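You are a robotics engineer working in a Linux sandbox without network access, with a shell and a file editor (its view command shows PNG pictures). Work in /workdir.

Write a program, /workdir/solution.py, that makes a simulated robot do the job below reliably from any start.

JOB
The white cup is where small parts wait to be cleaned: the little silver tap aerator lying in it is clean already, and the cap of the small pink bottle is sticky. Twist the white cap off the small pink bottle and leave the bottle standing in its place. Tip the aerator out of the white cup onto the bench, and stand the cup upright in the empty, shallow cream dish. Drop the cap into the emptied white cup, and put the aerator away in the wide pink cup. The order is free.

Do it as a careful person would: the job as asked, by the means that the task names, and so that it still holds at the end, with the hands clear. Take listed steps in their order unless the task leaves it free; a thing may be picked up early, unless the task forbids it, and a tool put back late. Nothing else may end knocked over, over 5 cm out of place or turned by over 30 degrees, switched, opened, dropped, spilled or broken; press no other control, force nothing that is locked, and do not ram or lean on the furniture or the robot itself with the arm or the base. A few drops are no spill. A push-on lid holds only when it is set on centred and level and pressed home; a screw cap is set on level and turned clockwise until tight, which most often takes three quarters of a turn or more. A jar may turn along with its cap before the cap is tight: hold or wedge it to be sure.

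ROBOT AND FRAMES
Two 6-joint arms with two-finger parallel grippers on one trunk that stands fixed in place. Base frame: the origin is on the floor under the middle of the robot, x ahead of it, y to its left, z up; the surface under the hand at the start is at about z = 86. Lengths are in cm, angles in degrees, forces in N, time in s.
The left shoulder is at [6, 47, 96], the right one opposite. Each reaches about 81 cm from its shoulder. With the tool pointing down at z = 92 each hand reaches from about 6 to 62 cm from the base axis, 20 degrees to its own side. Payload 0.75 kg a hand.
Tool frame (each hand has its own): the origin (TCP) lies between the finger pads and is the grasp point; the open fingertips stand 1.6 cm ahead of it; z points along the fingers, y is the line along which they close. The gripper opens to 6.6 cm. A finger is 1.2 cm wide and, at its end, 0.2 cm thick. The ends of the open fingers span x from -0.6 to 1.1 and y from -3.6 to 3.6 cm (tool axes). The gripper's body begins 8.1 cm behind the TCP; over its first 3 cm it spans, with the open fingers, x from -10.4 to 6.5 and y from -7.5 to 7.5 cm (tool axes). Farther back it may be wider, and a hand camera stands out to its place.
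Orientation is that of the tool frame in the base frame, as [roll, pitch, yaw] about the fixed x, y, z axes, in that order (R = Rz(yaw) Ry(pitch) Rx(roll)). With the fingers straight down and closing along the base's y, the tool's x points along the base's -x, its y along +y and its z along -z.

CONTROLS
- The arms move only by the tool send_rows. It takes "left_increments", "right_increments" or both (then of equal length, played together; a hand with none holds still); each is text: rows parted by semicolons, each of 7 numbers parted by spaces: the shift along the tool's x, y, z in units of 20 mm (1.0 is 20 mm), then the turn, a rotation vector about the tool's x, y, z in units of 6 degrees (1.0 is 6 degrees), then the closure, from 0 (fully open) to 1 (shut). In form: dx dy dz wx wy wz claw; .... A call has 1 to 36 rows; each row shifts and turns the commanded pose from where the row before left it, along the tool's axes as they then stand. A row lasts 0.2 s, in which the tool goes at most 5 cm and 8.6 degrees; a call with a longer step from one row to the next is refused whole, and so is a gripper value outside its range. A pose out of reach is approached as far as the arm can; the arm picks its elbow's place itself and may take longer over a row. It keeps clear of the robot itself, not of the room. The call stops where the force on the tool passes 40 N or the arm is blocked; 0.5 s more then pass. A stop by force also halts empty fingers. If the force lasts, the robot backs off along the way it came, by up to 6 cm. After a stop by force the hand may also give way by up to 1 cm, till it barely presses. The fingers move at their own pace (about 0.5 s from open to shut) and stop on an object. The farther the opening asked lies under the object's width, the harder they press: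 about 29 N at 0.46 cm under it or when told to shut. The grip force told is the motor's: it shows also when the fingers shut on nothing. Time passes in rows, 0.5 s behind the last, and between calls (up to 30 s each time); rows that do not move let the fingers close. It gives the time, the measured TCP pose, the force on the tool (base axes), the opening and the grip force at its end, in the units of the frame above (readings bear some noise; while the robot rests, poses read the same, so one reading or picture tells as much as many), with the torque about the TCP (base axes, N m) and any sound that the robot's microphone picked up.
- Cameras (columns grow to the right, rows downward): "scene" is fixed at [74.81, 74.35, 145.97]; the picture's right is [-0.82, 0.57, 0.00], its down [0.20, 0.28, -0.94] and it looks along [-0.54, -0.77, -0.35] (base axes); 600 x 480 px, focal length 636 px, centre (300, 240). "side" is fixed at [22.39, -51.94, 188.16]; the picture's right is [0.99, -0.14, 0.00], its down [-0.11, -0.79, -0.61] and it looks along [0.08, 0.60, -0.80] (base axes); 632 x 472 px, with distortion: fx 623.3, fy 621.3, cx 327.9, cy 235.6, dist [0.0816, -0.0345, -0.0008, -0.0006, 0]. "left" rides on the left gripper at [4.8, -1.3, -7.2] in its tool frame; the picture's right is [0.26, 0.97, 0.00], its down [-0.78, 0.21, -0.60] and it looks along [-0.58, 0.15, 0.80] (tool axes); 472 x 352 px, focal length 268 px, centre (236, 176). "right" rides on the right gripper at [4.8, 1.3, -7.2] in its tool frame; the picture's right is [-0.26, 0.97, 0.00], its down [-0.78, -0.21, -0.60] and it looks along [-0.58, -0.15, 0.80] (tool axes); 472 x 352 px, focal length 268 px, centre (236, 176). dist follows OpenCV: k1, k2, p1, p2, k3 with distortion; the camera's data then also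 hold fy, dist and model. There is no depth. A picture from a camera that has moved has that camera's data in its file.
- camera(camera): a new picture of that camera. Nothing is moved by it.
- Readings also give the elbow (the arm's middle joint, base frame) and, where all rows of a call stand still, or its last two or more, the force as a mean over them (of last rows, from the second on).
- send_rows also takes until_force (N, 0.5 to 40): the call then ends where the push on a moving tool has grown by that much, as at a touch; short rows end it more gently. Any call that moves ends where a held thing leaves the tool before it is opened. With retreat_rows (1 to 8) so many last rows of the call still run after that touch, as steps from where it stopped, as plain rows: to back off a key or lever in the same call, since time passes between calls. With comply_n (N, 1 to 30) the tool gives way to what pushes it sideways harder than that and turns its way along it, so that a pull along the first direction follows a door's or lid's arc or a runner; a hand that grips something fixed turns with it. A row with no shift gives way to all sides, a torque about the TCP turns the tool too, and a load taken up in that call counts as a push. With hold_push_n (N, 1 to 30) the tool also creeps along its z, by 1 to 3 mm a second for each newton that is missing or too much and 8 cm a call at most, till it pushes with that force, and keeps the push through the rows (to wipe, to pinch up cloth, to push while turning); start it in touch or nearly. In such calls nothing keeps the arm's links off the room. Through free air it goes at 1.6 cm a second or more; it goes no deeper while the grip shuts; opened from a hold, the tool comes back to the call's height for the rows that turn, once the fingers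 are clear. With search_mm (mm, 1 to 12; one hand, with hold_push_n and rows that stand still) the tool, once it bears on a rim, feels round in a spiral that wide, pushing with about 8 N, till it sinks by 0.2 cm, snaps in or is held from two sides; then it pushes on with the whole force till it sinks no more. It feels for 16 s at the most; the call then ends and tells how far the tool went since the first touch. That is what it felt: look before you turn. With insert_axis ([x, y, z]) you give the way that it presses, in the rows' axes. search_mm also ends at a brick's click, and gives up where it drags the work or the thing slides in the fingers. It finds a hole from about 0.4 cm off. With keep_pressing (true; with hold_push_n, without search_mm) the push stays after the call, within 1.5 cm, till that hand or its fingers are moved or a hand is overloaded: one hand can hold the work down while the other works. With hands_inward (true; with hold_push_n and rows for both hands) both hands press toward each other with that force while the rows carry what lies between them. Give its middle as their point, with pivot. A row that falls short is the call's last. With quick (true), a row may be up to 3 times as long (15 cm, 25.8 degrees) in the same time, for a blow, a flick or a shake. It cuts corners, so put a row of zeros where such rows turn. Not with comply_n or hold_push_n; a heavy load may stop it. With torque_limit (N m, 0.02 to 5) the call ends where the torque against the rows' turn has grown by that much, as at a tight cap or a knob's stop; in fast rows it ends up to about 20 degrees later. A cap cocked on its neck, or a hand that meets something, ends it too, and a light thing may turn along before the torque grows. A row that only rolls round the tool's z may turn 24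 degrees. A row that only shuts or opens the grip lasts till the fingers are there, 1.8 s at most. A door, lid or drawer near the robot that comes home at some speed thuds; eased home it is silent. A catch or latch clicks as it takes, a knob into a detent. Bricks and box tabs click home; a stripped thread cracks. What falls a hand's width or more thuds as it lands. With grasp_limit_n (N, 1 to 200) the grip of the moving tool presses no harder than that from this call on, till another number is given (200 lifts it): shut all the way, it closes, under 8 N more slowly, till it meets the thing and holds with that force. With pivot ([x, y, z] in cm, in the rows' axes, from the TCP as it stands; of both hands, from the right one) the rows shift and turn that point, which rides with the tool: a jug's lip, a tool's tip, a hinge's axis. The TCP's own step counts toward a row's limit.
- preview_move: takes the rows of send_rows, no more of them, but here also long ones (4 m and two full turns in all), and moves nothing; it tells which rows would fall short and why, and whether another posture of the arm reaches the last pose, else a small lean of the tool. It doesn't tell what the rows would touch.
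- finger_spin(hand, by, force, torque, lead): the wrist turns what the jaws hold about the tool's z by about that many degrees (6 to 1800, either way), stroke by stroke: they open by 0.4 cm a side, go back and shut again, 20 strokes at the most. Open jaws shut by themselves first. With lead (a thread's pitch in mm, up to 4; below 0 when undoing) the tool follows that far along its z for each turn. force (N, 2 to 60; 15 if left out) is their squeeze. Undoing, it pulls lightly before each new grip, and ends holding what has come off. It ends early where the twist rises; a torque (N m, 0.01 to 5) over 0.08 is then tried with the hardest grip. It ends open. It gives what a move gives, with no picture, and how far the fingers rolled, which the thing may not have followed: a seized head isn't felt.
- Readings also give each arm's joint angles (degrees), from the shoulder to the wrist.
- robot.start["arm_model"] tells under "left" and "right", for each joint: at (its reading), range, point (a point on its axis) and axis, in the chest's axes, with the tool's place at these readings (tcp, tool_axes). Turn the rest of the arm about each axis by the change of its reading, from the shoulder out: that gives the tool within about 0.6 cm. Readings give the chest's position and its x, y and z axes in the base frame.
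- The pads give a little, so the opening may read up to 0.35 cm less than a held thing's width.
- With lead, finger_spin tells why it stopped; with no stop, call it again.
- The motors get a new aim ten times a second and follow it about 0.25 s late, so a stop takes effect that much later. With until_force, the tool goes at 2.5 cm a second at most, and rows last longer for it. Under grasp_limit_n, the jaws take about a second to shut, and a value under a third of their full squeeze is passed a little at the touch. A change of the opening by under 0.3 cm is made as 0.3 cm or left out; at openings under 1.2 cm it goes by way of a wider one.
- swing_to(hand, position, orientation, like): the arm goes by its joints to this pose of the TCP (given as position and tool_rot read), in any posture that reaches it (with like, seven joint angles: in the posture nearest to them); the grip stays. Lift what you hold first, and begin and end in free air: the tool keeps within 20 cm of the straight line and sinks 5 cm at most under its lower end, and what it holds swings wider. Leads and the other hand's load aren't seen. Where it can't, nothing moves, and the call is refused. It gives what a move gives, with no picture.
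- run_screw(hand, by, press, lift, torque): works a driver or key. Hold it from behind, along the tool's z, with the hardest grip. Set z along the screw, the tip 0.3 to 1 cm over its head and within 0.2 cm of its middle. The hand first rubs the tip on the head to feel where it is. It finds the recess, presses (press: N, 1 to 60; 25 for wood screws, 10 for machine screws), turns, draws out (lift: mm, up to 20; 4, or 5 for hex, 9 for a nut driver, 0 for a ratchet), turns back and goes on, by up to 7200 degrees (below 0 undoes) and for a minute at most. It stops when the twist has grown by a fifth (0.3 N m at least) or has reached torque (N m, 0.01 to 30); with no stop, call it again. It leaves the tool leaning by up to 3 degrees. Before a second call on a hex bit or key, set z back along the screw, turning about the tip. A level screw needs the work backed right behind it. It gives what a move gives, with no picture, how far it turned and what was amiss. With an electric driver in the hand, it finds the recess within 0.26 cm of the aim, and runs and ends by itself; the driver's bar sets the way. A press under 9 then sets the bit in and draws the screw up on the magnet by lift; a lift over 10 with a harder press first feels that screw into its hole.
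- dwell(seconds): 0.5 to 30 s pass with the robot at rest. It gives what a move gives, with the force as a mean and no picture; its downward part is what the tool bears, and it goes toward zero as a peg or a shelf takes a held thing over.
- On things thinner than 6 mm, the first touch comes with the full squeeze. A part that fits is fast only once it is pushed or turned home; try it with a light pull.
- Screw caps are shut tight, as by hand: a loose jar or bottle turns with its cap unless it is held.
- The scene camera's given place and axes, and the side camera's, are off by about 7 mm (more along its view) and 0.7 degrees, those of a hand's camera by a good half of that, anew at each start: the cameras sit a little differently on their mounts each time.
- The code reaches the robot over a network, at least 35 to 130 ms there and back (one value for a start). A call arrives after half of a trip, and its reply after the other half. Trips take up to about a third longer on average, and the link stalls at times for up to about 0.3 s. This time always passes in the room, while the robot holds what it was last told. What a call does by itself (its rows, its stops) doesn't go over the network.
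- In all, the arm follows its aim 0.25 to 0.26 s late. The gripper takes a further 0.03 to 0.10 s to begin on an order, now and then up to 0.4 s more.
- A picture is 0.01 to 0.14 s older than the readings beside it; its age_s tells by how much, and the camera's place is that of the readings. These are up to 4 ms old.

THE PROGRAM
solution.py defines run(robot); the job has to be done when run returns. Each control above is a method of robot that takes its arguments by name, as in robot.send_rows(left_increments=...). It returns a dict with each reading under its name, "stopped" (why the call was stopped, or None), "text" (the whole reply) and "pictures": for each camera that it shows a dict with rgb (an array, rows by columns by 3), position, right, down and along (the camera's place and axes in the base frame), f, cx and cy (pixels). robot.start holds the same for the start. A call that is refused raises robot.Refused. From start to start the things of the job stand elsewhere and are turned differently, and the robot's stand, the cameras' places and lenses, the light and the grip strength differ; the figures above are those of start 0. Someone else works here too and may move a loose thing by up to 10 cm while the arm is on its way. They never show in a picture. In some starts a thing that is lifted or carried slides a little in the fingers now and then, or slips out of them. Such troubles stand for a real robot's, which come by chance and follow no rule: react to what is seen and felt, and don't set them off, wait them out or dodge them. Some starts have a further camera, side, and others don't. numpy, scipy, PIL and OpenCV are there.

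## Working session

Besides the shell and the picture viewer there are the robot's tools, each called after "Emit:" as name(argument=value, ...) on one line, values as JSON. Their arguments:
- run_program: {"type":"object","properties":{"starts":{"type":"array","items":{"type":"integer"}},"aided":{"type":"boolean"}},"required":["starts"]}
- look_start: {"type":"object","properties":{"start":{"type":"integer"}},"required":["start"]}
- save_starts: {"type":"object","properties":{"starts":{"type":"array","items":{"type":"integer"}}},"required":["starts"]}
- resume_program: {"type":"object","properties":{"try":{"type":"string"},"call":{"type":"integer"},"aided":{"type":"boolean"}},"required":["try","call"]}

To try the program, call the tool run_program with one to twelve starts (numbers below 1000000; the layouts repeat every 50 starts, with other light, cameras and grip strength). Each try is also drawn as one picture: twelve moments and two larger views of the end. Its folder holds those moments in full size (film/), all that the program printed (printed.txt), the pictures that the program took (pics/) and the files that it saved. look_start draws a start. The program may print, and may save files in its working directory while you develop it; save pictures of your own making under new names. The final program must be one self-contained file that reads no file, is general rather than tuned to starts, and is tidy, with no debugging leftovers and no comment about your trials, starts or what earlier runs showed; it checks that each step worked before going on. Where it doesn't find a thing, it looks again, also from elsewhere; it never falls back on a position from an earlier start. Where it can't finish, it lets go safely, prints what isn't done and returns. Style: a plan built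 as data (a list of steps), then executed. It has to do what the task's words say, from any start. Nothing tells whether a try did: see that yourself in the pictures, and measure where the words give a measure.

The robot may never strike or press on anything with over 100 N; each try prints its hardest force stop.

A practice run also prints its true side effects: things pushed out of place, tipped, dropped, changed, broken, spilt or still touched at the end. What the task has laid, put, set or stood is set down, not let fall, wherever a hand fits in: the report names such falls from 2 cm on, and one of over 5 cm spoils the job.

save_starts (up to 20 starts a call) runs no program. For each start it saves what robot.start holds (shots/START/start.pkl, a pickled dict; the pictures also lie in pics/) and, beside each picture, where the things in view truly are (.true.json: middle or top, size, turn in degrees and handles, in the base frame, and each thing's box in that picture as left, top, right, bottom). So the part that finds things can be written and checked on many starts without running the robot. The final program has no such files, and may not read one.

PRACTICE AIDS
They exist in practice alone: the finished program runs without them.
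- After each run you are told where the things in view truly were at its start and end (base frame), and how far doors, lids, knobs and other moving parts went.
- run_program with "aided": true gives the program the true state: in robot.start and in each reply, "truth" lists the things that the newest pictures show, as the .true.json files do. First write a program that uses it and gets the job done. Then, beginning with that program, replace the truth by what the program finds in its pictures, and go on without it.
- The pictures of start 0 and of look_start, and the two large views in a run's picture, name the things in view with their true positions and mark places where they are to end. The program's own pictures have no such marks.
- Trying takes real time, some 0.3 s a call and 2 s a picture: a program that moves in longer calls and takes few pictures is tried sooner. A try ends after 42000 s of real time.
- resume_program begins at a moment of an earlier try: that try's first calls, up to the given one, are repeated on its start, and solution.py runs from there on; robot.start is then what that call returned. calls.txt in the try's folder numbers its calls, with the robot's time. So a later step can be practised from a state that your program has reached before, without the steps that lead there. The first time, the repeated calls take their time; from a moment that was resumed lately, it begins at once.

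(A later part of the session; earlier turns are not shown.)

```bash
cd /workdir/dev/src; cat c_view.py d_calib.py e_things.py
```

```text
# ----------------------------------------------------------------------------- pictures

AREA = ((16.0, 76.0), (-64.0, 56.0))       # the stretch of bench that the robot concerns itself with

# Corners of a finger's outline as its hand's camera sees it: tool x, y beyond half the gap, z.
FINGER_OUTLINE = np.array([[1.36, 1.17, -0.83], [0.90, 0.05, 1.60],
                           [-0.09, 0.01, 1.49], [-1.38, 0.36, -2.11]])


def camera_pose(picture):
    axes = np.stack([picture["right"], picture["down"], picture["along"]], 1)
    return Pose(np.array(picture["position"], float), rot(rotvec(axes)))


class View:
    """A picture with the pose of the camera that took it."""

    def __init__(self, picture, pose, arm=None):
        self.rgb, self.pose, self.arm = picture["rgb"], pose, arm
        self.focal = float(picture["f"])
        self.centre = np.array([picture["cx"], picture["cy"]], float)
        self.size = np.array(self.rgb.shape[1::-1])
        self.edges = {}
        if picture.get("dist") is not None:
            given = np.array([[self.focal, 0, self.centre[0]],
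                              [0, picture.get("fy", self.focal), self.centre[1]], [0, 0, 1]])
            square = given.copy()
            square[1, 1] = self.focal
            self.rgb = cv2.undistort(self.rgb, given, np.array(picture["dist"]), None, square)
        if arm:
            self.q, self.rounding, self.width = arm.q, arm.rounding, arm.width

    def project(self, points):
        """Pixel coordinates of points, and whether they fall inside the picture."""
        c = (points - self.pose.p) @ self.pose.R
        uv = self.centre + self.focal * c[..., :2] / np.maximum(c[..., 2:], 0.3)
        return uv, (c[..., 2] > 0.3) & (uv > 2).all(-1) & (uv < self.size - 2).all(-1)

    def rays(self, uv):
        """Directions, in the camera's axes, through pixel coordinates."""
        return np.concatenate([(uv - self.centre) / self.focal, np.ones(uv.shape[:-1] + (1,))], -1)


def fit_mount(arm, pictures):
    """The hand camera's true pose in the tool frame, from the outline of the open fingers."""
    tool, camera = arm.read_pose, camera_pose(pictures[-1])
    given = Pose(tool.R.T @ (camera.p - tool.p), tool.R.T @ camera.R)
    view = View(pictures[-1], given)
    light = np.sqrt(np.max([p["rgb"].mean(-1) for p in pictures], 0)).astype(np.float32)
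    spots = np.concatenate([np.linspace(0, 0.95, 14), np.linspace(1.2, 1.8, 5), np.linspace(2.05, 2.99, 18)])

    def outline(x):
        view.pose = Pose(given.p + x[:3], rot(x[3:]) @ given.R)
        pixels, normals = [], []
        for side in (1, -1):
            corners = (FINGER_OUTLINE + [0, arm.width / 2, 0]) * [1, side, 1]
            uv, ahead = (view.project(np.stack([np.interp(s, range(4), c) for c in corners.T], -1))[0]
                         for s in (spots, spots + 0.005))
            pixels.append(uv)
            normals.append(side * unit(ahead - uv)[:, ::-1] * [-1, 1])
        return np.concatenate(pixels), np.concatenate(normals)

    def contrast(x):
        uv, normal = outline(x)
        return np.clip(sample(light, uv + 3 * normal) - sample(light, uv - 3 * normal), -2, 4).sum()

    across = np.arange(-1.1, 1.11, 0.12)
    x = max(lattice(across, across, np.arange(-1, 1.1, 0.33), [0], [0], [0]), key=contrast)
    for reach in (8, 5, 3):
        uv, normal = outline(x)
        steps = np.arange(-reach, reach + 0.01, 0.25)
        profile = sample(light, uv[:, None] + normal[:, None] * steps[:, None])
        slope = ndimage.gaussian_filter1d(profile, 3, axis=1, order=1)
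        edge, clear = uv + normal * steps[slope.argmax(1), None], slope.max(1) > 0.2

        def misfit(x):
            return np.concatenate([((outline(x)[0] - edge) * normal).sum(1) * clear, x[:3], 1.5 * x[3:]])

        x = least_squares(misfit, x, loss="soft_l1", f_scale=0.5).x
    return Pose(given.p + x[:3], rot(x[3:]) @ given.R)


# ----------------------------------------------------------------------------- calibration

ARM_SPREAD = np.array([1.2, 0.6, 1.0, 3.0, 1.5, 3.0, 0.6, 0.4, 0.3])    # of Arm.error
PLAY = np.array([0.05, 0.05, 0.05, 0.15, 0.15, 0.15])    # of a hand camera about its arm's model
FIXED_SPREAD = np.array([1.0, 1.0, 1.0, 0.7, 0.7, 0.7])  # of a fixed camera about its given pose

Marks = namedtuple("Marks", "places rays looks")


def bench_marks(view):
    """Distinct spots of the bench's veining in a view: where they lie and what they look like."""
    xs, ys = (np.arange(low, high, 0.1, dtype=np.float32) for low, high in AREA)
    points = np.stack(np.broadcast_arrays(xs[:, None], ys, np.float32(BENCH)), -1)
    uv, seen = view.project(points)
    seen &= unit(view.pose.p - points)[..., 2] > 0.25
    top = cv2.GaussianBlur(sample(view.rgb, uv).astype(np.float32), (0, 0), 1) + 4
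    seen &= top.mean(-1) > 50
    if seen.sum() < 2000:
        return None
    tint = np.log(top[..., ::2] / top[..., 1:2])
    plain = (seen & (norm(tint - np.median(tint[seen], 0)) < 0.25)).astype(np.float32)
    light = np.log(top[..., 1] + top[..., 2])
    mean = cv2.GaussianBlur(light * plain, (0, 0), 5) / (cv2.GaussianBlur(plain, (0, 0), 5) + 1e-6)
    veins = np.clip(128 + 900 * (light - mean) * plain, 0, 255).astype(np.uint8)
    corners = cv2.goodFeaturesToTrack(veins, 600, 0.01, 5, blockSize=7,
                                      mask=cv2.erode(plain.astype(np.uint8), np.ones((9, 9))))
    if corners is None or len(corners) < 15:
        return None
    keys, looks = cv2.SIFT_create().compute(veins, [cv2.KeyPoint(float(u), float(v), 6, 0)
                                                    for u, v in corners[:, 0]])
    column, row = np.array([key.pt for key in keys]).round().astype(int).T
    return Marks(points[row, column, :2], view.rays(uv[row, column]), looks)


def shared_marks(a, b, slack):
    """Index pairs of the marks that two views share."""
    unlike = (a.looks ** 2).sum(1)[:, None] + (b.looks ** 2).sum(1) - 2 * a.looks @ b.looks.T
    unlike[norm(a.places[:, None] - b.places) > slack] = np.inf
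    i, j = np.arange(len(unlike)), unlike.argmin(1)
    mutual = (unlike.argmin(0)[j] == i) & (unlike[i, j] < 300 ** 2)
    i, j = i[mutual], j[mutual]
    if len(i) < 14:
        return None
    agree = cv2.findHomography(a.places[i], b.places[j], cv2.RANSAC, 0.2)[1]
    if agree is None or agree.sum() < 14:
        return None
    keep = np.flatnonzero(agree)
    keep = keep[::1 + len(keep) // 40]
    return i[keep], j[keep]


def difference(a, b):
    return np.concatenate([a.p - b.p, rotvec(a.R @ inverse(b.R))], -1)


def nudged(pose, change):
    return Pose(pose.p + change[..., :3], rot(change[..., 3:]) @ pose.R)


def on_bench(pose, rays):
    """Where rays meet the bench, and how far along them that is."""
    d = (pose.R @ rays[..., None])[..., 0]
    depth = (BENCH - pose.p[..., 2]) / d[..., 2]
    return pose.p[..., :2] + d[..., :2] * depth[..., None], depth


class Calibration:
    """Finds the cameras' true poses and the arms' errors from the marks that pictures share."""

    def __init__(self, arms):
        self.arms = arms
        self.views, self.links = [], []

    @staticmethod
    def expected(view, error=None):
        """Where a view's camera should be, going by the robot's own account."""
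        if not view.arm:
            return view.given
        tool, mount = view.arm.forward(view.q, error), view.arm.mount
        return Pose(tool.p + view.rounding + tool.R @ mount.p, tool.R @ mount.R)

    def add(self, view, partners, slack):
        """Tie a view to earlier ones; tells whether any shared enough marks with it."""
        view.marks = bench_marks(view)
        links = []
        for other in partners if view.marks else []:
            pairs = other.marks and shared_marks(view.marks, other.marks, slack)
            if pairs:
                ends = np.tile([len(self.views), self.views.index(other)], (len(pairs[0]), 1))
                links.append((ends, np.stack([view.marks.rays[pairs[0]], other.marks.rays[pairs[1]]], 1)))
        self.views.append(view)
        self.links += links
        return bool(links)

    def solve(self, tolerances):
        """Gauss-Newton rounds, each ignoring links that are off by much more than so many pixels."""
        ends, rays = (np.concatenate(part) for part in zip(*self.links))
        count = 6 * len(self.views)
        focal = np.array([view.focal for view in self.views])[ends]
        for tolerance in tolerances:
            poses = Pose(*map(np.array, zip(*(view.pose for view in self.views))))

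            def hits(change):
                pose = nudged(poses, change)
                return on_bench(Pose(pose.p[ends], pose.R[ends]), rays)

            spots, depth = hits(np.zeros(6))
            scale = 1 / norm(depth / focal)
            miss = (spots[:, 0] - spots[:, 1]) * scale[:, None]
            weight = 0.7 / np.sqrt(1 + (norm(miss) / tolerance) ** 2)
            slopes = []
            for change in 1e-4 * np.eye(6):
                there, deep = hits(change)
                shrink = (miss[:, None] * (depth * (deep - depth) * (scale[:, None] / focal) ** 2)[..., None])
                slopes.append(((there - spots) * scale[:, None, None] * [[1], [-1]] - shrink) / 1e-4)
            slopes = np.stack(slopes, -1) * weight[:, None, None, None]
            rows, columns = np.broadcast_arrays(np.arange(2 * len(ends)).reshape(-1, 1, 2, 1),
                                                6 * ends[:, :, None, None] + np.arange(6))
            J = sparse.csr_matrix((slopes.ravel(), (rows.ravel(), columns.ravel())),
                                  (2 * len(ends), count + 9 * len(self.arms)))
            A, b = self.priors()
            step = -np.linalg.solve((J.T @ J).toarray() + A.T @ A,
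                                    J.T @ (miss * weight[:, None]).ravel() + A.T @ b)
            for view, change in zip(self.views, step[:count].reshape(-1, 6)):
                view.pose = nudged(view.pose, change)
            for arm, change in zip(self.arms, step[count:].reshape(-1, 9)):
                arm.error = arm.error + change
        good = norm(miss) < 1.5
        self.spots = spots[good, 0]
        self.support = np.bincount(ends[good].ravel(), minlength=len(self.views))

    def priors(self):
        """Linearised ties of each view to its expected pose, and of the arms' errors to zero."""
        count = 6 * len(self.views)
        A = np.eye(count + 9 * len(self.arms))
        b, spread = [], []
        for k, view in enumerate(self.views):
            expected = self.expected(view)
            b.append(difference(view.pose, expected))
            spread.append(PLAY if view.arm else FIXED_SPREAD)
            if view.arm:
                first = count + 9 * self.arms.index(view.arm)
                for i, change in enumerate(1e-3 * np.eye(9)):
                    A[6 * k:6 * k + 6, first + i] = difference(
                        expected, self.expected(view, view.arm.error + change)) / 1e-3
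        spread = np.concatenate(spread + [ARM_SPREAD] * len(self.arms))
        return A / spread[:, None], np.concatenate(b + [arm.error for arm in self.arms]) / spread


# ----------------------------------------------------------------------------- the things

def circle(radius, height, count=48):
    return spin(2, np.arange(count) * 360 / count)[..., 0] * radius + UP * height


def oblong(half_x, half_y, height):
    """A rectangle with rounded corners."""
    around = circle(1, 0, 64)
    power = 9
    return around * [half_x, half_y, 0] / (np.abs(around) ** power).sum(1)[:, None] ** (1 / power) + UP * height


def tangents(loop):
    return unit(np.roll(loop, -1, 0) - np.roll(loop, 1, 0))


class Kind:
    """A round thing, by its outer radius at some heights.  Its own frame lies in its foot."""

    def __init__(self, name, profile, wall=0.0, small=False):
        self.name, self.wall, self.small = name, wall, small
        self.radii, self.heights = np.array(profile, float).T
        self.radius, self.height = self.radii.max(), self.heights[-1]
        self.least_width = min(2 * self.radii.min(), self.height) - 0.5       # that fingers read on it

    def middle(self, pose):
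        return pose.p + pose.R[:, 2] * self.height / 2

    def resting(self, spot, R):
        """Its pose with the given axes, standing or lying on a spot."""
        height = self.height / 2 if abs(R[2, 2]) > 0.7 else self.radii.mean()
        return Pose(spot + height * UP - R[:, 2] * self.height / 2, R)

    def stances(self, spot, turn):
        """The poses that it may have on a spot."""
        lying = [spin(2, heading) @ spin(1, 90) for heading in range(0, 180, 15)]
        return [self.resting(spot, R) for R in [np.eye(3)] + lying * self.small]

    def surface(self):
        """Points all over the outside."""
        z = np.linspace(0, self.height, 2 + int(self.height / 2))
        return np.concatenate([circle(r, h, 12) for r, h in zip(np.interp(z, self.heights, self.radii), z)])

    def bodies(self):
        """Convex parts that together hide what it hides, each as points on it."""
        return self.surface()[None]

    def distance(self, points):
        """How far points, in the thing's own frame, are from it."""
        z = points[..., 2]
        out = norm(points[..., :2]) - np.interp(z, self.heights, self.radii)
        if self.wall:
            out = np.minimum(np.maximum(out, -out - self.wall), np.maximum(out, z - FLOOR))
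        beyond = np.maximum(z - self.height, -z)
        return np.hypot(np.maximum(out, 0), np.maximum(beyond, 0)) + np.minimum(np.maximum(out, beyond), 0)

    def outline(self, eye):
        """Points on the edges that an eye sees, and the edges' directions there."""
        points, directions = [], []
        for end, outward in ((0, -1), (-1, 1)):
            rim = circle(self.radii[end], self.heights[end], 20)
            face_on = outward * (eye[2] - self.heights[end]) > 0
            seen = face_on | (((eye - rim) * rim)[:, :2].sum(1) > 0)
            points.append(rim[seen])
            directions.append(tangents(rim)[seen])
            if face_on and self.wall and (end or self.small):
                points.append(circle(self.radii[end] - self.wall, self.heights[end], 20)[::2])
                directions.append(tangents(rim)[::2])
        if norm(eye[:2]) > 0.3 * norm(eye) + self.radius:
            z = np.linspace(0, self.height, 4 if self.small else 8)[1:-1, None]
            for side in (1, -1):
                out = spin(2, bearing(eye) + side * np.degrees(np.arccos(self.radius / norm(eye[:2]))))[:, 0]
                points.append(out * np.interp(z, self.heights, self.radii) + z * UP)
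                directions.append(np.tile(UP, (len(z), 1)))
        return np.concatenate(points), np.concatenate(directions)


class Dish(Kind):
    HALF = np.array([7.0, 5.0])

    def stances(self, spot, turn):
        return [Pose(spot, spin(2, turn + more)) for more in (-4, -2, 0, 2, 4)]

    def covers(self, pose, points, margin=0.0):
        """Whether points lie over it, by a margin."""
        return (np.abs((points - pose.p) @ pose.R)[..., :2] < self.HALF - margin).all(-1)

    def surface(self):
        return np.concatenate([oblong(*self.HALF, z)[::2] for z in (0, self.height)])

    def bodies(self):
        wall = np.stack([oblong(*(self.HALF - inset), z) for inset in (0, 0.5) for z in (0, self.height)], 1)
        return np.concatenate([wall, np.roll(wall, 1, 0)], 1)

    def distance(self, points):
        """Only its wall counts; its floor is as good as the bench."""
        out = np.abs(points[..., :2]) - self.HALF
        wall = np.maximum(norm(np.maximum(out, 0)), -out.max(-1) - 0.7)
        return np.hypot(wall, np.maximum(points[..., 2] - self.height, 0))

    def outline(self, eye):
        rims = [oblong(*(self.HALF - inset), self.height) for inset in (0, self.wall)]
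        return np.concatenate(rims), np.concatenate([tangents(rim) for rim in rims])


WHITE_CUP = Kind("white cup", [(2.6, 0), (3.0, 7.0)], wall=0.28)
PINK_CUP = Kind("pink cup", [(3.35, 0), (4.0, 6.0)], wall=0.28)
BOTTLE = Kind("bottle", [(1.45, 0), (1.45, 6.2), (1.1, 6.9), (1.1, 8.4)])
CAP = Kind("cap", [(1.1, 0), (1.1, 1.5)], small=True)
AERATOR = Kind("aerator", [(1.18, 0), (1.18, 1.4)], wall=0.28, small=True)
DISH = Dish("dish", [(8.2, 0), (8.2, 1.6)], wall=0.28)


# ----------------------------------------------------------------------------- finding things in pictures

def ramp(value, low, high):
    return np.clip((value - low) / (high - low), 0, 1)


def bench_colour(views):
    """The log colour of the bench as one camera renders it."""
    spots = lattice(np.arange(28, 52, 1.5), np.arange(-45, 45, 1.5), [BENCH])
    colours = np.concatenate([sample(view.rgb, uv)[seen] for view in views
                              for uv, seen in [view.project(spots)]])
    colours = colours[colours.mean(1) > 60]
    return np.log(np.median(colours, 0) + 8) if len(colours) > 30 else None


def shades(view, blur, bench=0):
    """A view's log brightness, and its red and blue tints."""
    logs = np.log(cv2.GaussianBlur(view.rgb.astype(np.float32), (0, 0), blur) + 8) - np.float32(bench)
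    red, green, blue = np.moveaxis(logs, -1, 0)
    return green, red - green, blue - green


def develop(view, bench, stances):
    """Work out from a view's colours, set against the bench's, what each pixel may show."""
    light, red, blue = shades(view, 0.7, bench)
    ridge = cv2.morphologyEx(light + red / 3, cv2.MORPH_TOPHAT, np.ones((7, 7)))
    light, red, blue = shades(view, 1.3, bench)
    lit = ramp(light, -1.5, -1.1)
    warm = np.clip(0.8 * red - 0.6 * blue, 0, 0.1)            # shadows and veins lean this way
    cues = {"ridge": ramp(ridge, 0.02, 0.25),
            "pink": ramp(red, 0.1, 0.2) * ramp(blue, 0, 0.06) * ramp(red - blue, -0.08, 0) * lit,
            "white": ramp(blue - red, 0.03, 0.09) * ramp(np.hypot(red + 0.06, blue - 0.06), 0.12, 0.07) * lit,
            "cream": ramp(-red, 0.015, 0.035) * ramp(np.hypot(red + 0.04, blue), 0.05, 0.025) * lit,
            "foreign": np.maximum(ramp(np.hypot(red - 0.8 * warm, blue + 0.6 * warm), 0.03, 0.05), 1 - lit)}
    cues["foreign"] = cv2.dilate(cues["foreign"], np.ones((5, 5)))
    view.cues = {name: (255 * cue).astype(np.uint8) for name, cue in cues.items()}
    view.free = uncovered(view, stances)
    return view


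def blot_out(mask, view, bodies):
    """Clear the pixels that convex bodies cover; each is given by points on it."""
    ahead = ((bodies - view.pose.p) @ view.pose.R[:, 2]).min(-1) > 1
    for uv in view.project(bodies[ahead])[0].astype(np.int32):
        cv2.fillConvexPoly(mask, cv2.convexHull(uv), 0)


def uncovered(view, stances):
    """The pixels of a view that the robot and its loads don't hide.  A stance is (arm, posture, gap)."""
    free = cv2.erode(255 * view.rgb.any(-1).astype(np.uint8), np.ones((7, 7)))
    for arm, q, gap in stances:
        if arm.held:
            blot_out(free, view, carried(joined(arm.forward(q), arm.grip), arm.held.surface())[None])
        if arm is view.arm:
            for side in (1, -1):
                corners = (FINGER_OUTLINE + [0, gap / 2, 0]) * [1, side, 1]
                c, a, b, d = view.project(carried(joined(view.pose, reverse(arm.mount)), corners))[0]
                shape = np.array([a + 700 * unit(c - a), a, b, b + 700 * unit(d - b)]).astype(np.int32)
                cv2.fillPoly(free, [shape], 0)
                cv2.polylines(free, [shape], True, 0, 7)
        else:
            centres, radii = arm.body(q, gap)
            depth = (centres - view.pose.p) @ view.pose.R[:, 2]
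            for uv, radius, far in zip(view.project(centres)[0], radii, depth):
                if far > 4:
                    cv2.circle(free, tuple(map(int, uv)), int((radius + 0.5) * view.focal / far), 0, -1)
    return free


def look_up(view, cue, points):
    """A cue's strength at points, and whether the view has a free sight of them."""
    uv, seen = view.project(points)
    seen &= sample(view.free, uv) > 250
    return sample(view.cues[cue], uv) / 255 * seen, seen


def rings(height, *signs):
    return [(cue, circle(radius, height), weight) for cue, radius, weight in signs]


# What gives a large thing away: a cue that is there ("no": isn't), the level points where, and a weight.
SIGNS = {
    WHITE_CUP: rings(7.0, ("ridge", 2.88, 0.9), ("no ridge", 2.3, 0.3), ("no ridge", 3.5, 0.3), ("white", 2.5, 0.4)),
    PINK_CUP: rings(6.0, ("ridge", 3.88, 0.5), ("no ridge", 3.3, 0.25), ("no ridge", 4.5, 0.25),
                    ("pink", 3.5, 0.5), ("pink", 2.0, 0.3), ("no pink", 4.8, 0.3)),
    BOTTLE: (rings(6.2, ("pink", 1.1, 0.9), ("no pink", 2.3, 0.8))
             + rings(4.5, ("pink", 1.0, 0.4), ("no pink", 2.6, 0.4))
             + rings(8.4, ("white", 0.6, 0.3), ("no pink", 0.9, 0.3))),
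    DISH: [("ridge", oblong(6.86, 4.86, 1.6), 0.7), ("no ridge", oblong(7.6, 5.6, 1.6), 0.4),
           ("cream", oblong(5.8, 3.8, 1.6), 0.5), ("cream", oblong(3.0, 1.5, 1.6), 0.2),
           ("no cream", oblong(8.5, 6.5, 1.6), 0.3)],
}


def sign_scores(views, kind, ground, step):
    """How well the views show a large thing's signs over a grid of spots, and at which turn of it."""
    signs = SIGNS[kind]
    border = int(max(norm(points[:, :2]).max() for _, points, _ in signs) / step) + 2
    xs, ys = (ground[0, 0, k] + step * np.arange(-border, ground.shape[k] + border) for k in (0, 1))
    ground = lattice(xs, ys, ground[0, 0, 2:]).reshape(len(xs), len(ys), 3)
    layers = {}
    for cue, z in {(cue.removeprefix("no "), points[0, 2]) for cue, points, _ in signs}:
        total, seen = np.zeros((2,) + ground.shape[:2], np.float32)
        for view in views:
            strength, free = look_up(view, cue, ground + z * UP)
            steep = ramp(unit(view.pose.p - ground)[..., 2], 0.2, 0.45)
            total += strength * steep
            seen += free * steep
        layers[cue, z] = total / np.maximum(seen, 1)
        layers["no " + cue, z] = (seen - total) / np.maximum(seen, 1) - 1
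    full = sum(weight for cue, _, weight in signs if not cue.startswith("no "))
    turns = np.arange(0, 180 if kind is DISH else 1, 4)
    scores = np.zeros((len(turns),) + ground.shape[:2], np.float32)
    for (k, turn), (cue, points, weight) in itertools.product(enumerate(turns), signs):
        kernel = np.zeros((2 * border + 1,) * 2, np.float32)
        cells = np.round(points @ spin(2, turn).T / step).astype(int) + border
        np.add.at(kernel, (cells[:, 0], cells[:, 1]), weight / full / len(points))
        scores[k] += cv2.filter2D(layers[cue, points[0, 2]], -1, kernel)
    scores = scores[:, border:-border, border:-border]
    return scores.max(0), turns[scores.argmax(0)]


def specks(view, scale):
    """In a rescaled view: how much crisper or bluer a disc of five pixels' radius is than the ring around it.

    Shadows are too soft to count.  A second layer tells how much of disc and ring is in sight."""
    rgb, free = (cv2.resize(image, None, fx=scale, fy=scale, interpolation=cv2.INTER_AREA)
                 for image in (view.rgb, view.free))
    free = (free > 200).astype(np.float32)
    logs = np.log(cv2.GaussianBlur(rgb.astype(np.float32), (0, 0), 0.5) + 8)
    smooth = cv2.GaussianBlur(logs[..., 1] * free, (0, 0), 1.3) / (cv2.GaussianBlur(free, (0, 0), 1.3) + 1e-4)
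    red, _, blue = np.moveaxis(logs - np.log(cv2.medianBlur(rgb, 23) + np.float32(8)), -1, 0)
    odd = ramp(np.abs(logs[..., 1] - smooth) + 0.7 * np.clip(blue - red, 0, 0.12), 0.025, 0.1) * free
    far = np.hypot(*np.mgrid[-11:12, -11:12])
    (disc, disc_seen), (ring, ring_seen) = (
        [cv2.filter2D(image, -1, zone / zone.sum(), borderType=cv2.BORDER_CONSTANT) for image in (odd, free)]
        for zone in (far < 5.2, (far > 8) & (far < 11)))
    weight = ramp(disc_seen, 0.4, 0.8) * ramp(ring_seen, 0.15, 0.5)
    return np.dstack([(disc / (disc_seen + 0.02) - ring / (ring_seen + 0.02)) * weight, weight])


def speck_scores(views, kind, ground):
    """How much something of a small thing's size stands out from the bench over a grid of spots."""
    total = np.zeros(ground.shape[:-1] + (2,))
    for view in views:
        uv, seen = view.project(ground + UP)
        seen &= unit(view.pose.p - ground)[..., 2] > 0.2
        scales = 5 / 1.3 ** np.round(np.emath.logn(1.3, kind.radius * view.focal / norm(ground - view.pose.p)))
        for scale in np.unique(scales[seen]):
            here = seen & (scales == scale)
            total[here] += sample(specks(view, scale), uv[here] * scale)
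    return total[..., 0] / (total[..., 1] + 0.7), np.zeros(ground.shape[:-1])


def candidates(views, kind, area, floor, allowed, count, step=0.2):
    """The likeliest spots for a thing within an area, each as (spot, turn, strength)."""
    xs, ys = (np.arange(low, high, step) for low, high in area)
    ground = lattice(xs, ys, [floor]).reshape(len(xs), len(ys), 3)
    scores, turns = speck_scores(views, kind, ground) if kind.small else sign_scores(views, kind, ground, step)
    scores = np.where(allowed(ground), scores, -np.inf)
    peaks = sorted(map(tuple, np.argwhere((scores == ndimage.maximum_filter(scores, 13)) & (scores > 0.03))),
                   key=lambda cell: -scores[cell])
    return [(ground[cell], turns[cell], scores[cell]) for cell in peaks[:count]]


def edges(view, point):
    """A view's edges at the scale of what is near a point: direction as a doubled angle, and where it sees."""
    blur = round(max(0.8, 0.1 * view.focal / norm(point - view.pose.p)), 1)
    if blur not in view.edges:
        slopes = [weight * (cv2.Sobel(shade, -1, 1, 0) + 1j * cv2.Sobel(shade, -1, 0, 1)) * 0.31 * np.hypot(blur, 0.8)
                  for shade, weight in zip(shades(view, blur), (1, 2, 2))]
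        strength = np.sqrt(sum(np.abs(slope) ** 2 for slope in slopes)) + 1e-6
        turn = sum(slope ** 2 for slope in slopes) / strength / (strength + 0.12)
        view.edges[blur] = (np.dstack([turn.real, turn.imag, np.ones_like(strength)])
                            * (view.free[..., None] / 255)).astype(np.float32)
    return view.edges[blur]


def fit(views, kind, poses, reach):
    """Of some poses, shifted level within reach, the one whose outline the views show best, and how well."""
    def best_shift(pose, step, reach):
        span = np.arange(-reach, reach + 0.01, step)
        shifts = lattice(span, span, [0])
        total, count = np.zeros((2, len(shifts)))
        for view in views:
            points, directions = kind.outline((view.pose.p - pose.p) @ pose.R)
            here, ahead = (view.project(carried(pose, points + way * directions))[0] for way in (0, 0.05))
            turn = -(unit(ahead - here) @ [1, 1j]) ** 2
            uv, inside = view.project(carried(pose, points) + shifts[:, None])
            found = sample(edges(view, poses[0].p), uv) * inside[..., None] / len(points)
            total += found[..., 0] @ turn.real + found[..., 1] @ turn.imag
            count += found[..., 2].sum(1)
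        scores = total / (count + 0.25)
        return Pose(pose.p + shifts[scores.argmax()], pose.R), scores.max()

    pose, _ = max((best_shift(pose, 0.15, reach) for pose in poses), key=lambda found: found[1])
    return best_shift(pose, 0.04, 0.12)


def around(point, reach):
    return [(c - reach, c + reach) for c in point[:2]]
```

```bash
cd /workdir/dev/src; cat f_bench.py g_eyes.py h_scout.py
```

```text
# ----------------------------------------------------------------------------- room on the bench

CELL = 0.6
ORIGIN = np.array([AREA[0][0], AREA[1][0], BENCH])
Move = namedtuple("Move", "score poses path room")


def clutter_heights(views, edge, things):
    """How high the other things on the bench stand: space is filled where no view sees bench."""
    def filled(points):
        total, count = np.sum([look_up(view, "foreign", points) for view in views], 0)
        return total > 0.8 * count

    xs, ys = (np.arange(low, high, CELL) for low, high in AREA)
    plane = lattice(xs, ys, [BENCH]).reshape(len(xs), len(ys), 3)
    foot = filled(plane + 0.5 * UP) & (plane[..., 0] > edge + 1)
    for kind, pose in things.items():
        foot &= np.min([kind.distance((plane + z * UP - pose.p) @ pose.R) for z in (0.3, kind.height)], 0) > 1.5
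    foot &= ~DISH.covers(things[DISH], plane)
    foot = ndimage.binary_opening(foot, np.ones((2, 2)))
    columns = ndimage.binary_dilation(foot)
    heights = np.arange(1, 45) * CELL
    solid = np.zeros(foot.shape + heights.shape, bool)
    solid[columns] = filled(plane[columns][:, None] + heights[:, None] * UP)
    solid[foot, :2] = True
    for k in range(2, len(heights)):
        solid[..., k] &= ndimage.binary_dilation(solid[..., k - 2:k].any(-1), np.ones((3, 3)))
    return (solid * heights).max(-1)


class Bench:
    """Where things are, and which moves of the arms keep clear of them and of each other."""

    def __init__(self, arms, heights, edge, things):
        self.arms, self.edge, self.things = arms, edge, things
        empty = np.arange(70) * CELL > heights[..., None] - 0.01
        self.field = (ndimage.distance_transform_edt(empty) - 0.5).astype(np.float32) * CELL
        cells = np.argwhere(heights > 0)
        corners = lattice([-0.5, 0.5], [-0.5, 0.5], [0, 1]) * CELL
        self.columns = np.array([corners * [1, 1, heights[i, j] / CELL] + [i * CELL, j * CELL, 0]
                                 for i, j in cells]).reshape(-1, 8, 3) + ORIGIN

    def bare(self, view, sought):
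        """A copy of a view in which everything known but the sought thing is out of sight."""
        view = copy.copy(view)
        free = view.free.copy()
        blot_out(free, view, self.columns)
        for kind, pose in self.things.items():
            if kind is not sought:
                blot_out(free, view, carried(pose, kind.bodies()))
        view.free, view.edges = cv2.erode(free, np.ones((3, 3))), {}
        return view

    def to_clutter(self, points):
        cells = (points - ORIGIN) / CELL
        return ndimage.map_coordinates(self.field, np.moveaxis(cells, -1, 0), order=1, mode="nearest")

    def to_thing(self, kind, points):
        pose = self.things[kind]
        return kind.distance((points - pose.p) @ pose.R)

    def free_around(self, spots, skip=()):
        """How far the bench is bare around spots on it."""
        low = spots * [1, 1, 0] + (BENCH + 0.6) * UP
        free = np.min([self.to_clutter(low), low[..., 0] - self.edge]
                      + [self.to_thing(kind, low) for kind in self.things if kind not in skip], 0)
        inside = [norm((spots - self.things[cup].p)[..., :2]) < cup.radius
                  for cup in (WHITE_CUP, PINK_CUP) if cup in self.things and cup not in skip]
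        return np.maximum(free, 0) * ~np.any([DISH.covers(self.things[DISH], spots)] + inside, 0)

    def room(self, arm, path, gap=None, near=(), partner=None):
        """An arm's clearance in each posture.  Fingers and load may come to the bench and to what is near."""
        centres, radii = arm.body(path, arm.width if gap is None else gap)
        tips = np.arange(len(radii)) < len(radii) - len(HAND) - 20
        room = np.minimum(self.to_clutter(centres), centres[..., 2] - BENCH + 0.3 + 1.2 * tips)
        for kind in self.things:
            room = np.minimum(room, self.to_thing(kind, centres) + 9 * tips * (kind in near))
        return (np.minimum(room, self.to_partner(arm, centres, partner)) - radii).min(-1)

    def to_partner(self, arm, points, path=None):
        """How far points are from the other arm, as it stands or anywhere along a path of its."""
        other = self.other(arm)
        centres, radii = other.body(other.q if path is None else path, other.width)
        return np.min([cKDTree(centres[..., radii == radius, :].reshape(-1, 3))
                       .query(points, distance_upper_bound=12)[0] - radius for radius in np.unique(radii)], 0)

    def other(self, arm):
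        return self.arms[arm is self.arms[0]]

    def rank(self, arm, options, least=0.6, plenty=2.5, **how):
        """The moves that an arm can make, best first.  An option is (poses, flipped, cost)."""
        moves = []
        for poses, flipped, cost in options:
            path = arm.follow(poses, flipped)
            if path is not None:
                room = self.room(arm, path, **how)
                if room.min() >= least:
                    score = (min(room.min(), plenty) + 0.3 * np.minimum(room, plenty).mean()
                             + 0.06 * min(arm.ease(path).min(), 20) - cost)
                    moves.append(Move(score, poses, path, room.min()))
        return sorted(moves, key=lambda move: -move.score)

    def route(self, arm, goal, partner=None):
        """A joint path to a posture that keeps clear all the way, or None.  A held cup stays mouth up."""
        start, cup = arm.aim, arm.held is WHITE_CUP

        def leg(a, b, level):
            if level:
                return arm.follow(line([arm.forward(a), arm.forward(b)], 1.5, 4), arm.is_flipped(a))
            return np.linspace(a, b, 2 + int(np.abs(b - a).max() / 2.5))

        def above(q, height, pull):
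            pose = arm.forward(q)
            rise = max(BENCH + height - pose.p[2], 0)
            back = unit((arm.shoulder - pose.p) * [1, 1, 0])
            up = arm.solve(Pose(pose.p + rise * (UP + pull * back), pose.R), arm.is_flipped(q))
            return up if arm.ease(up) > 0 else None

        ends = self.room(arm, np.array([start, goal]), partner=partner)
        manners = [(True, []), (False, [])] if cup else [(False, []), (False, [arm.home])]
        best, shortfall = None, 0.5
        for (level, via), height, pull in itertools.product(manners, (0, 7, 10, 14, 19, 24, 30), (0, 0.6, -0.5)):
            stops = [start, above(start, height, pull), *via, above(goal, height, pull), goal]
            if (pull and not height) or any(stop is None for stop in stops):
                continue
            legs = [leg(a, b, level) for a, b in zip(stops, stops[1:])]
            if any(part is None for part in legs):
                continue
            path = np.concatenate(legs)
            poses = arm.forward(path)
            uprightness = (poses.R @ arm.grip.R)[:, 2, 2] if cup else np.ones(1)
            if np.abs(path[-1] - goal).max() > 1 or uprightness.min() < min(0.5, uprightness[0] - 0.1):
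                continue
            along = np.concatenate([[0], np.cumsum(norm(np.diff(poses.p, axis=0)))])
            wanted = np.minimum(np.minimum(ends[0] + 0.2 * along, ends[1] + 0.2 * (along[-1] - along)) - 0.2,
                                1.6 if arm.held else 2.5)
            lack = (wanted - self.room(arm, path, partner=partner)).max()
            if lack <= 0:
                return path
            if lack < shortfall:
                best, shortfall = path, lack
        return best

    def plan(self, arm, options, what, partner=None, **how):
        """The best move that an arm has a clear way to, and that way."""
        for move in self.rank(arm, options, partner=partner, **how)[:15]:
            way = self.route(arm, move.path[0], partner=partner)
            if way is not None:
                return move, way
        raise Trouble(f"the {arm.name} hand has no room to {what}")

    def park(self, *arms):
        """Send hands to where they began, in whichever order there is a way."""
        for arm in arms + arms:
            if np.abs(arm.aim - arm.home).max() > 1:
                way = self.route(arm, arm.home)
                if way is not None:
                    arm.travel(way)
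        if any(np.abs(arm.aim - arm.home).max() > 1 for arm in arms):
            raise Trouble("a hand has no clear way back")


# ----------------------------------------------------------------------------- looking

# Where each hand goes to photograph the bench: x, y to its own side, z, heading inward, dip, roll.
SURVEY = [(22, 27, 114, 5, 88, 0), (30, 9, 115, 65, 88, 0), (24, 36, 113, 85, 65, 0), (44, 36, 117, 85, 80, 0),
          (52, 20, 116, 30, 35, -150), (36, 20, 124, 40, 60, -165), (52, 35, 118, 10, 68, 110),
          (47, 12, 121, 40, 55, 165)]


def survey_postures(arm):
    side = np.sign(arm.shoulder[1])
    return [arm.solve(Pose(np.array([x, side * y, z]), facing(-side * heading, dip, -side * roll)), False)
            for x, y, z, heading, dip, roll in SURVEY]


class Eyes:
    """The cameras.  Setting them up surveys the bench and calibrates the arms."""

    def __init__(self, robot, arms):
        self.robot, self.arms = robot, arms
        self.fixed = {}                  # the poses of the fixed cameras that could be tied in
        self.colours = {}                # how each camera renders the bench
        self.lenses = {}                 # an earlier view of each camera
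        shots = []
        for arm in arms:
            for k, q in enumerate(survey_postures(arm)):
                if k == 0:
                    arm.swing(q)
                else:
                    arm.run(np.linspace(arm.aim, q, 20), 20)
                arm.rest()
                picture = self.picture(arm.name)
                shots.append((arm.name, picture, View(picture, None, arm), self.stances()))
            arm.mount = fit_mount(arm, [picture for name, picture, _, _ in shots if name == arm.name])
            arm.run(np.linspace(arm.aim, arm.home, 20), 20)
        arms[-1].rest()
        for name in sorted({"scene", "side"} & set(robot.start["pictures"])):
            picture = self.picture(name)
            shots.append((name, picture, View(picture, camera_pose(picture)), self.stances()))
        calibration = Calibration(arms)
        for _, _, view, _ in shots:
            view.given = view.pose
            view.pose = calibration.expected(view)
            calibration.add(view, list(calibration.views), 6)
        calibration.solve([20, 10, 5, 3, 2, 1, 1, 1])
        self.edge = np.percentile(calibration.spots[:, 0], 1)
        self.survey = []
        for (name, _, view, stances), support in zip(shots, calibration.support):
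            if name not in self.colours:
                self.colours[name] = bench_colour([shot[2] for shot in shots if shot[0] == name])
            if view.arm or (support > 60 and self.colours[name] is not None):
                self.survey.append(develop(view, self.colours[name], stances))
                self.lenses[name] = view
                if not view.arm:
                    self.fixed[name] = view.pose

    def picture(self, name):
        return self.robot.camera(camera=name)["pictures"][name]

    def stances(self):
        return [(arm, arm.q, arm.width) for arm in self.arms]

    def shoot(self, name):
        arm = next((arm for arm in self.arms if arm.name == name), None)
        view = View(self.picture(name), self.fixed.get(name), arm)
        if arm:
            view.pose = Calibration.expected(view)
        return develop(view, self.colours[name], self.stances())

HEADINGS = range(-180, 180, 10)
VANTAGES = [(50, 0), (62, 0), (75, 0), (88, 0), (100, 0), (108, 0),          # dip, roll
            (25, 160), (25, -160), (45, 160), (45, -160), (62, 165), (62, -165), (76, 165), (76, -165)]

# The score from which a thing is believed to be in a new place; less will do to confirm an old one.
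SURE = {WHITE_CUP: 0.75, PINK_CUP: 0.75, BOTTLE: 0.72, DISH: 0.68, AERATOR: 0.72, CAP: 0.72}


class Scout:
    """Finds things, and keeps the bench's record of them up to date."""

    def __init__(self, robot, arms):
        self.arms = arms
        self.eyes = Eyes(robot, arms)
        self.things = {}
        self.views = self.eyes.survey        # in which a thing was last found
        for kind in (DISH, WHITE_CUP, PINK_CUP, BOTTLE):
            self.things[kind], score = self.locate(kind, self.eyes.survey, AREA)
            if score < SURE[kind]:
                raise Trouble(f"the {kind.name} is nowhere to be seen")
        heights = clutter_heights(self.eyes.survey, self.eyes.edge, self.things)
        self.bench = Bench(arms, heights, self.eyes.edge, self.things)
        self.before = [self.bench.bare(view, None) for view in self.eyes.survey]     # any small thing was out

    def floor(self, kind, spot):
        """The height that a thing rests at on a spot."""
        return BENCH + FLOOR * (kind is not DISH and DISH.covers(self.things[DISH], spot))

    def vacant(self, kind, spots):
        """Whether spots are not taken by something else."""
        free = np.ones(spots.shape[:-1], bool)
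        for other, pose in self.things.items():
            if kind is not DISH and other not in (kind, DISH):
                free &= norm((spots - other.middle(pose))[..., :2]) > other.radii[0]
        reach = np.min([norm(spots - arm.shoulder) for arm in self.arms], 0)
        return free & (spots[..., 0] > self.eyes.edge) & (reach < (66 if kind.small else 80))

    def locate(self, kind, views, area):
        """The pose within an area that the views bear out best, and its score."""
        if kind.small:
            views = [self.bench.bare(view, kind) for view in views]
        middle = np.append(np.mean(area, 1), BENCH)
        floor = self.floor(kind, middle) if kind is WHITE_CUP and kind in self.things else BENCH
        found = [(Pose(middle, np.eye(3)), 0)]
        for spot, turn, strength in candidates(views, kind, area, floor, lambda spots: self.vacant(kind, spots), 5):
            spot = np.append(spot[:2], self.floor(kind, spot))
            seeing = [view for view in views if look_up(view, "ridge", spot + kind.surface())[1].mean() > 0.2]
            pose, match = fit(seeing, kind, kind.stances(spot, turn), 0.75)
            if kind.small:
                strength -= max(speck_scores(self.before, kind, spot[None])[0][0] - 0.15, 0)
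            found.append((pose, strength + match))
        return max(found, key=lambda one: one[1])

    def watch(self, arm, point, radius, coming=None, besides=(), steepness=0):
        """Put a hand where its camera sees what is around a point.

        It keeps clear of the other arm's coming postures, the first of which is the one to see past."""
        sight = unit(arm.mount.R @ np.array([0, -0.4, 1]))
        targets = point + circle(radius, 0.5, 8)

        def options():
            for heading, (dip, roll), far in itertools.product(HEADINGS, VANTAGES, (18, 26, 34, 42, 50, 58)):
                pose = holding(point, facing(heading, dip, roll), arm.mount.p + far * sight)
                back = -pose.R @ sight
                fresh = all(back @ unit(eye - point) < 0.85 for eye in besides)
                if fresh and back[2] > steepness and far > 15 + 2 * radius and arm.ease(arm.solve(pose, False)) > 0:
                    rays = np.linspace(targets, point + far * back, 30)[1:]
                    clear = np.minimum(self.bench.to_clutter(rays),
                                       self.bench.to_partner(arm, rays, None if coming is None else coming[0]))
                    seen = (clear.min(0) > 0.5).mean()
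                    if seen > 0.3:
                        yield pick(pose, None), False, far / 20 + 2 * (1 - back[2]) - 4 * seen

        for move in self.bench.rank(arm, options(), least=3, plenty=5, partner=coming)[:15]:
            way = self.bench.route(arm, move.path[0])
            if way is not None:
                arm.travel(way)
                return True
        return False

    def shots(self, point):
        """New pictures from the cameras that have a point in view."""
        self.arms[0].rest()
        views = []
        for name, lens in self.eyes.lenses.items():
            pose = joined(lens.arm.pose, lens.arm.mount) if lens.arm else lens.pose
            there = joined(lens.pose, joined(reverse(pose), Pose(point, pose.R))).p
            if lens.project(there)[1] and unit(pose.p - point)[2] > 0.25:
                views.append(self.eyes.shoot(name))
        return views

    def looks(self, point, reach):
        """Ever more views with the area to search: from where the hands are, from elsewhere, and of the whole bench."""
        views = self.shots(point)
        yield views, around(point, reach)
        idle = [arm for arm in self.arms if arm.gap == OPEN]
        for arm in 2 * idle:
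            if self.watch(arm, point, reach / 2, besides=[view.pose.p for view in views if view.arm]):
                views = views + self.shots(point)
                yield views, around(point, reach)
        views = []
        for arm in idle:
            for q in survey_postures(arm):
                way = self.bench.route(arm, q) if self.bench.room(arm, q[None])[0] > 3 else None
                if way is not None:
                    arm.travel(way)
                    arm.rest()
                    views.append(self.eyes.shoot(arm.name))
            self.bench.park(arm)
        yield views + [self.eyes.shoot(name) for name in self.eyes.fixed], AREA

    def find(self, kind, reach=12):
        """Where a thing is now."""
        last = kind.middle(self.things[kind])
        for views, area in self.looks(last, reach):
            pose, score = self.locate(kind, views, area)
            if score > SURE[kind] * (0.65 if norm(kind.middle(pose) - last) < 0.7 else 1):
                self.things[kind], self.views = pose, views
                return pose
        raise Trouble(f"the {kind.name} is nowhere to be seen")

    def look_into(self, cup, kind):
        """How well a small thing's outline shows on a cup's floor, seen from above."""
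        pose = self.things[cup]
        idle = sorted((arm for arm in self.arms if arm.gap == OPEN), key=lambda arm: norm(arm.shoulder - pose.p))
        for steepness, arm in itertools.product((0.99, 0.975, 0.95), idle):
            if self.watch(arm, pose.p + cup.height * UP, 1, steepness=steepness):
                arm.rest()
                views = [self.eyes.shoot(arm.name)]
                pose, match = fit(views, cup, [pose], 0.6)
                if match > 0.25:
                    return fit(views, kind, kind.stances(pose.p + FLOOR * UP, 0), cup.radii[0] - cup.wall - 1)[1]
        raise Trouble(f"no hand can look into the {cup.name}")
```

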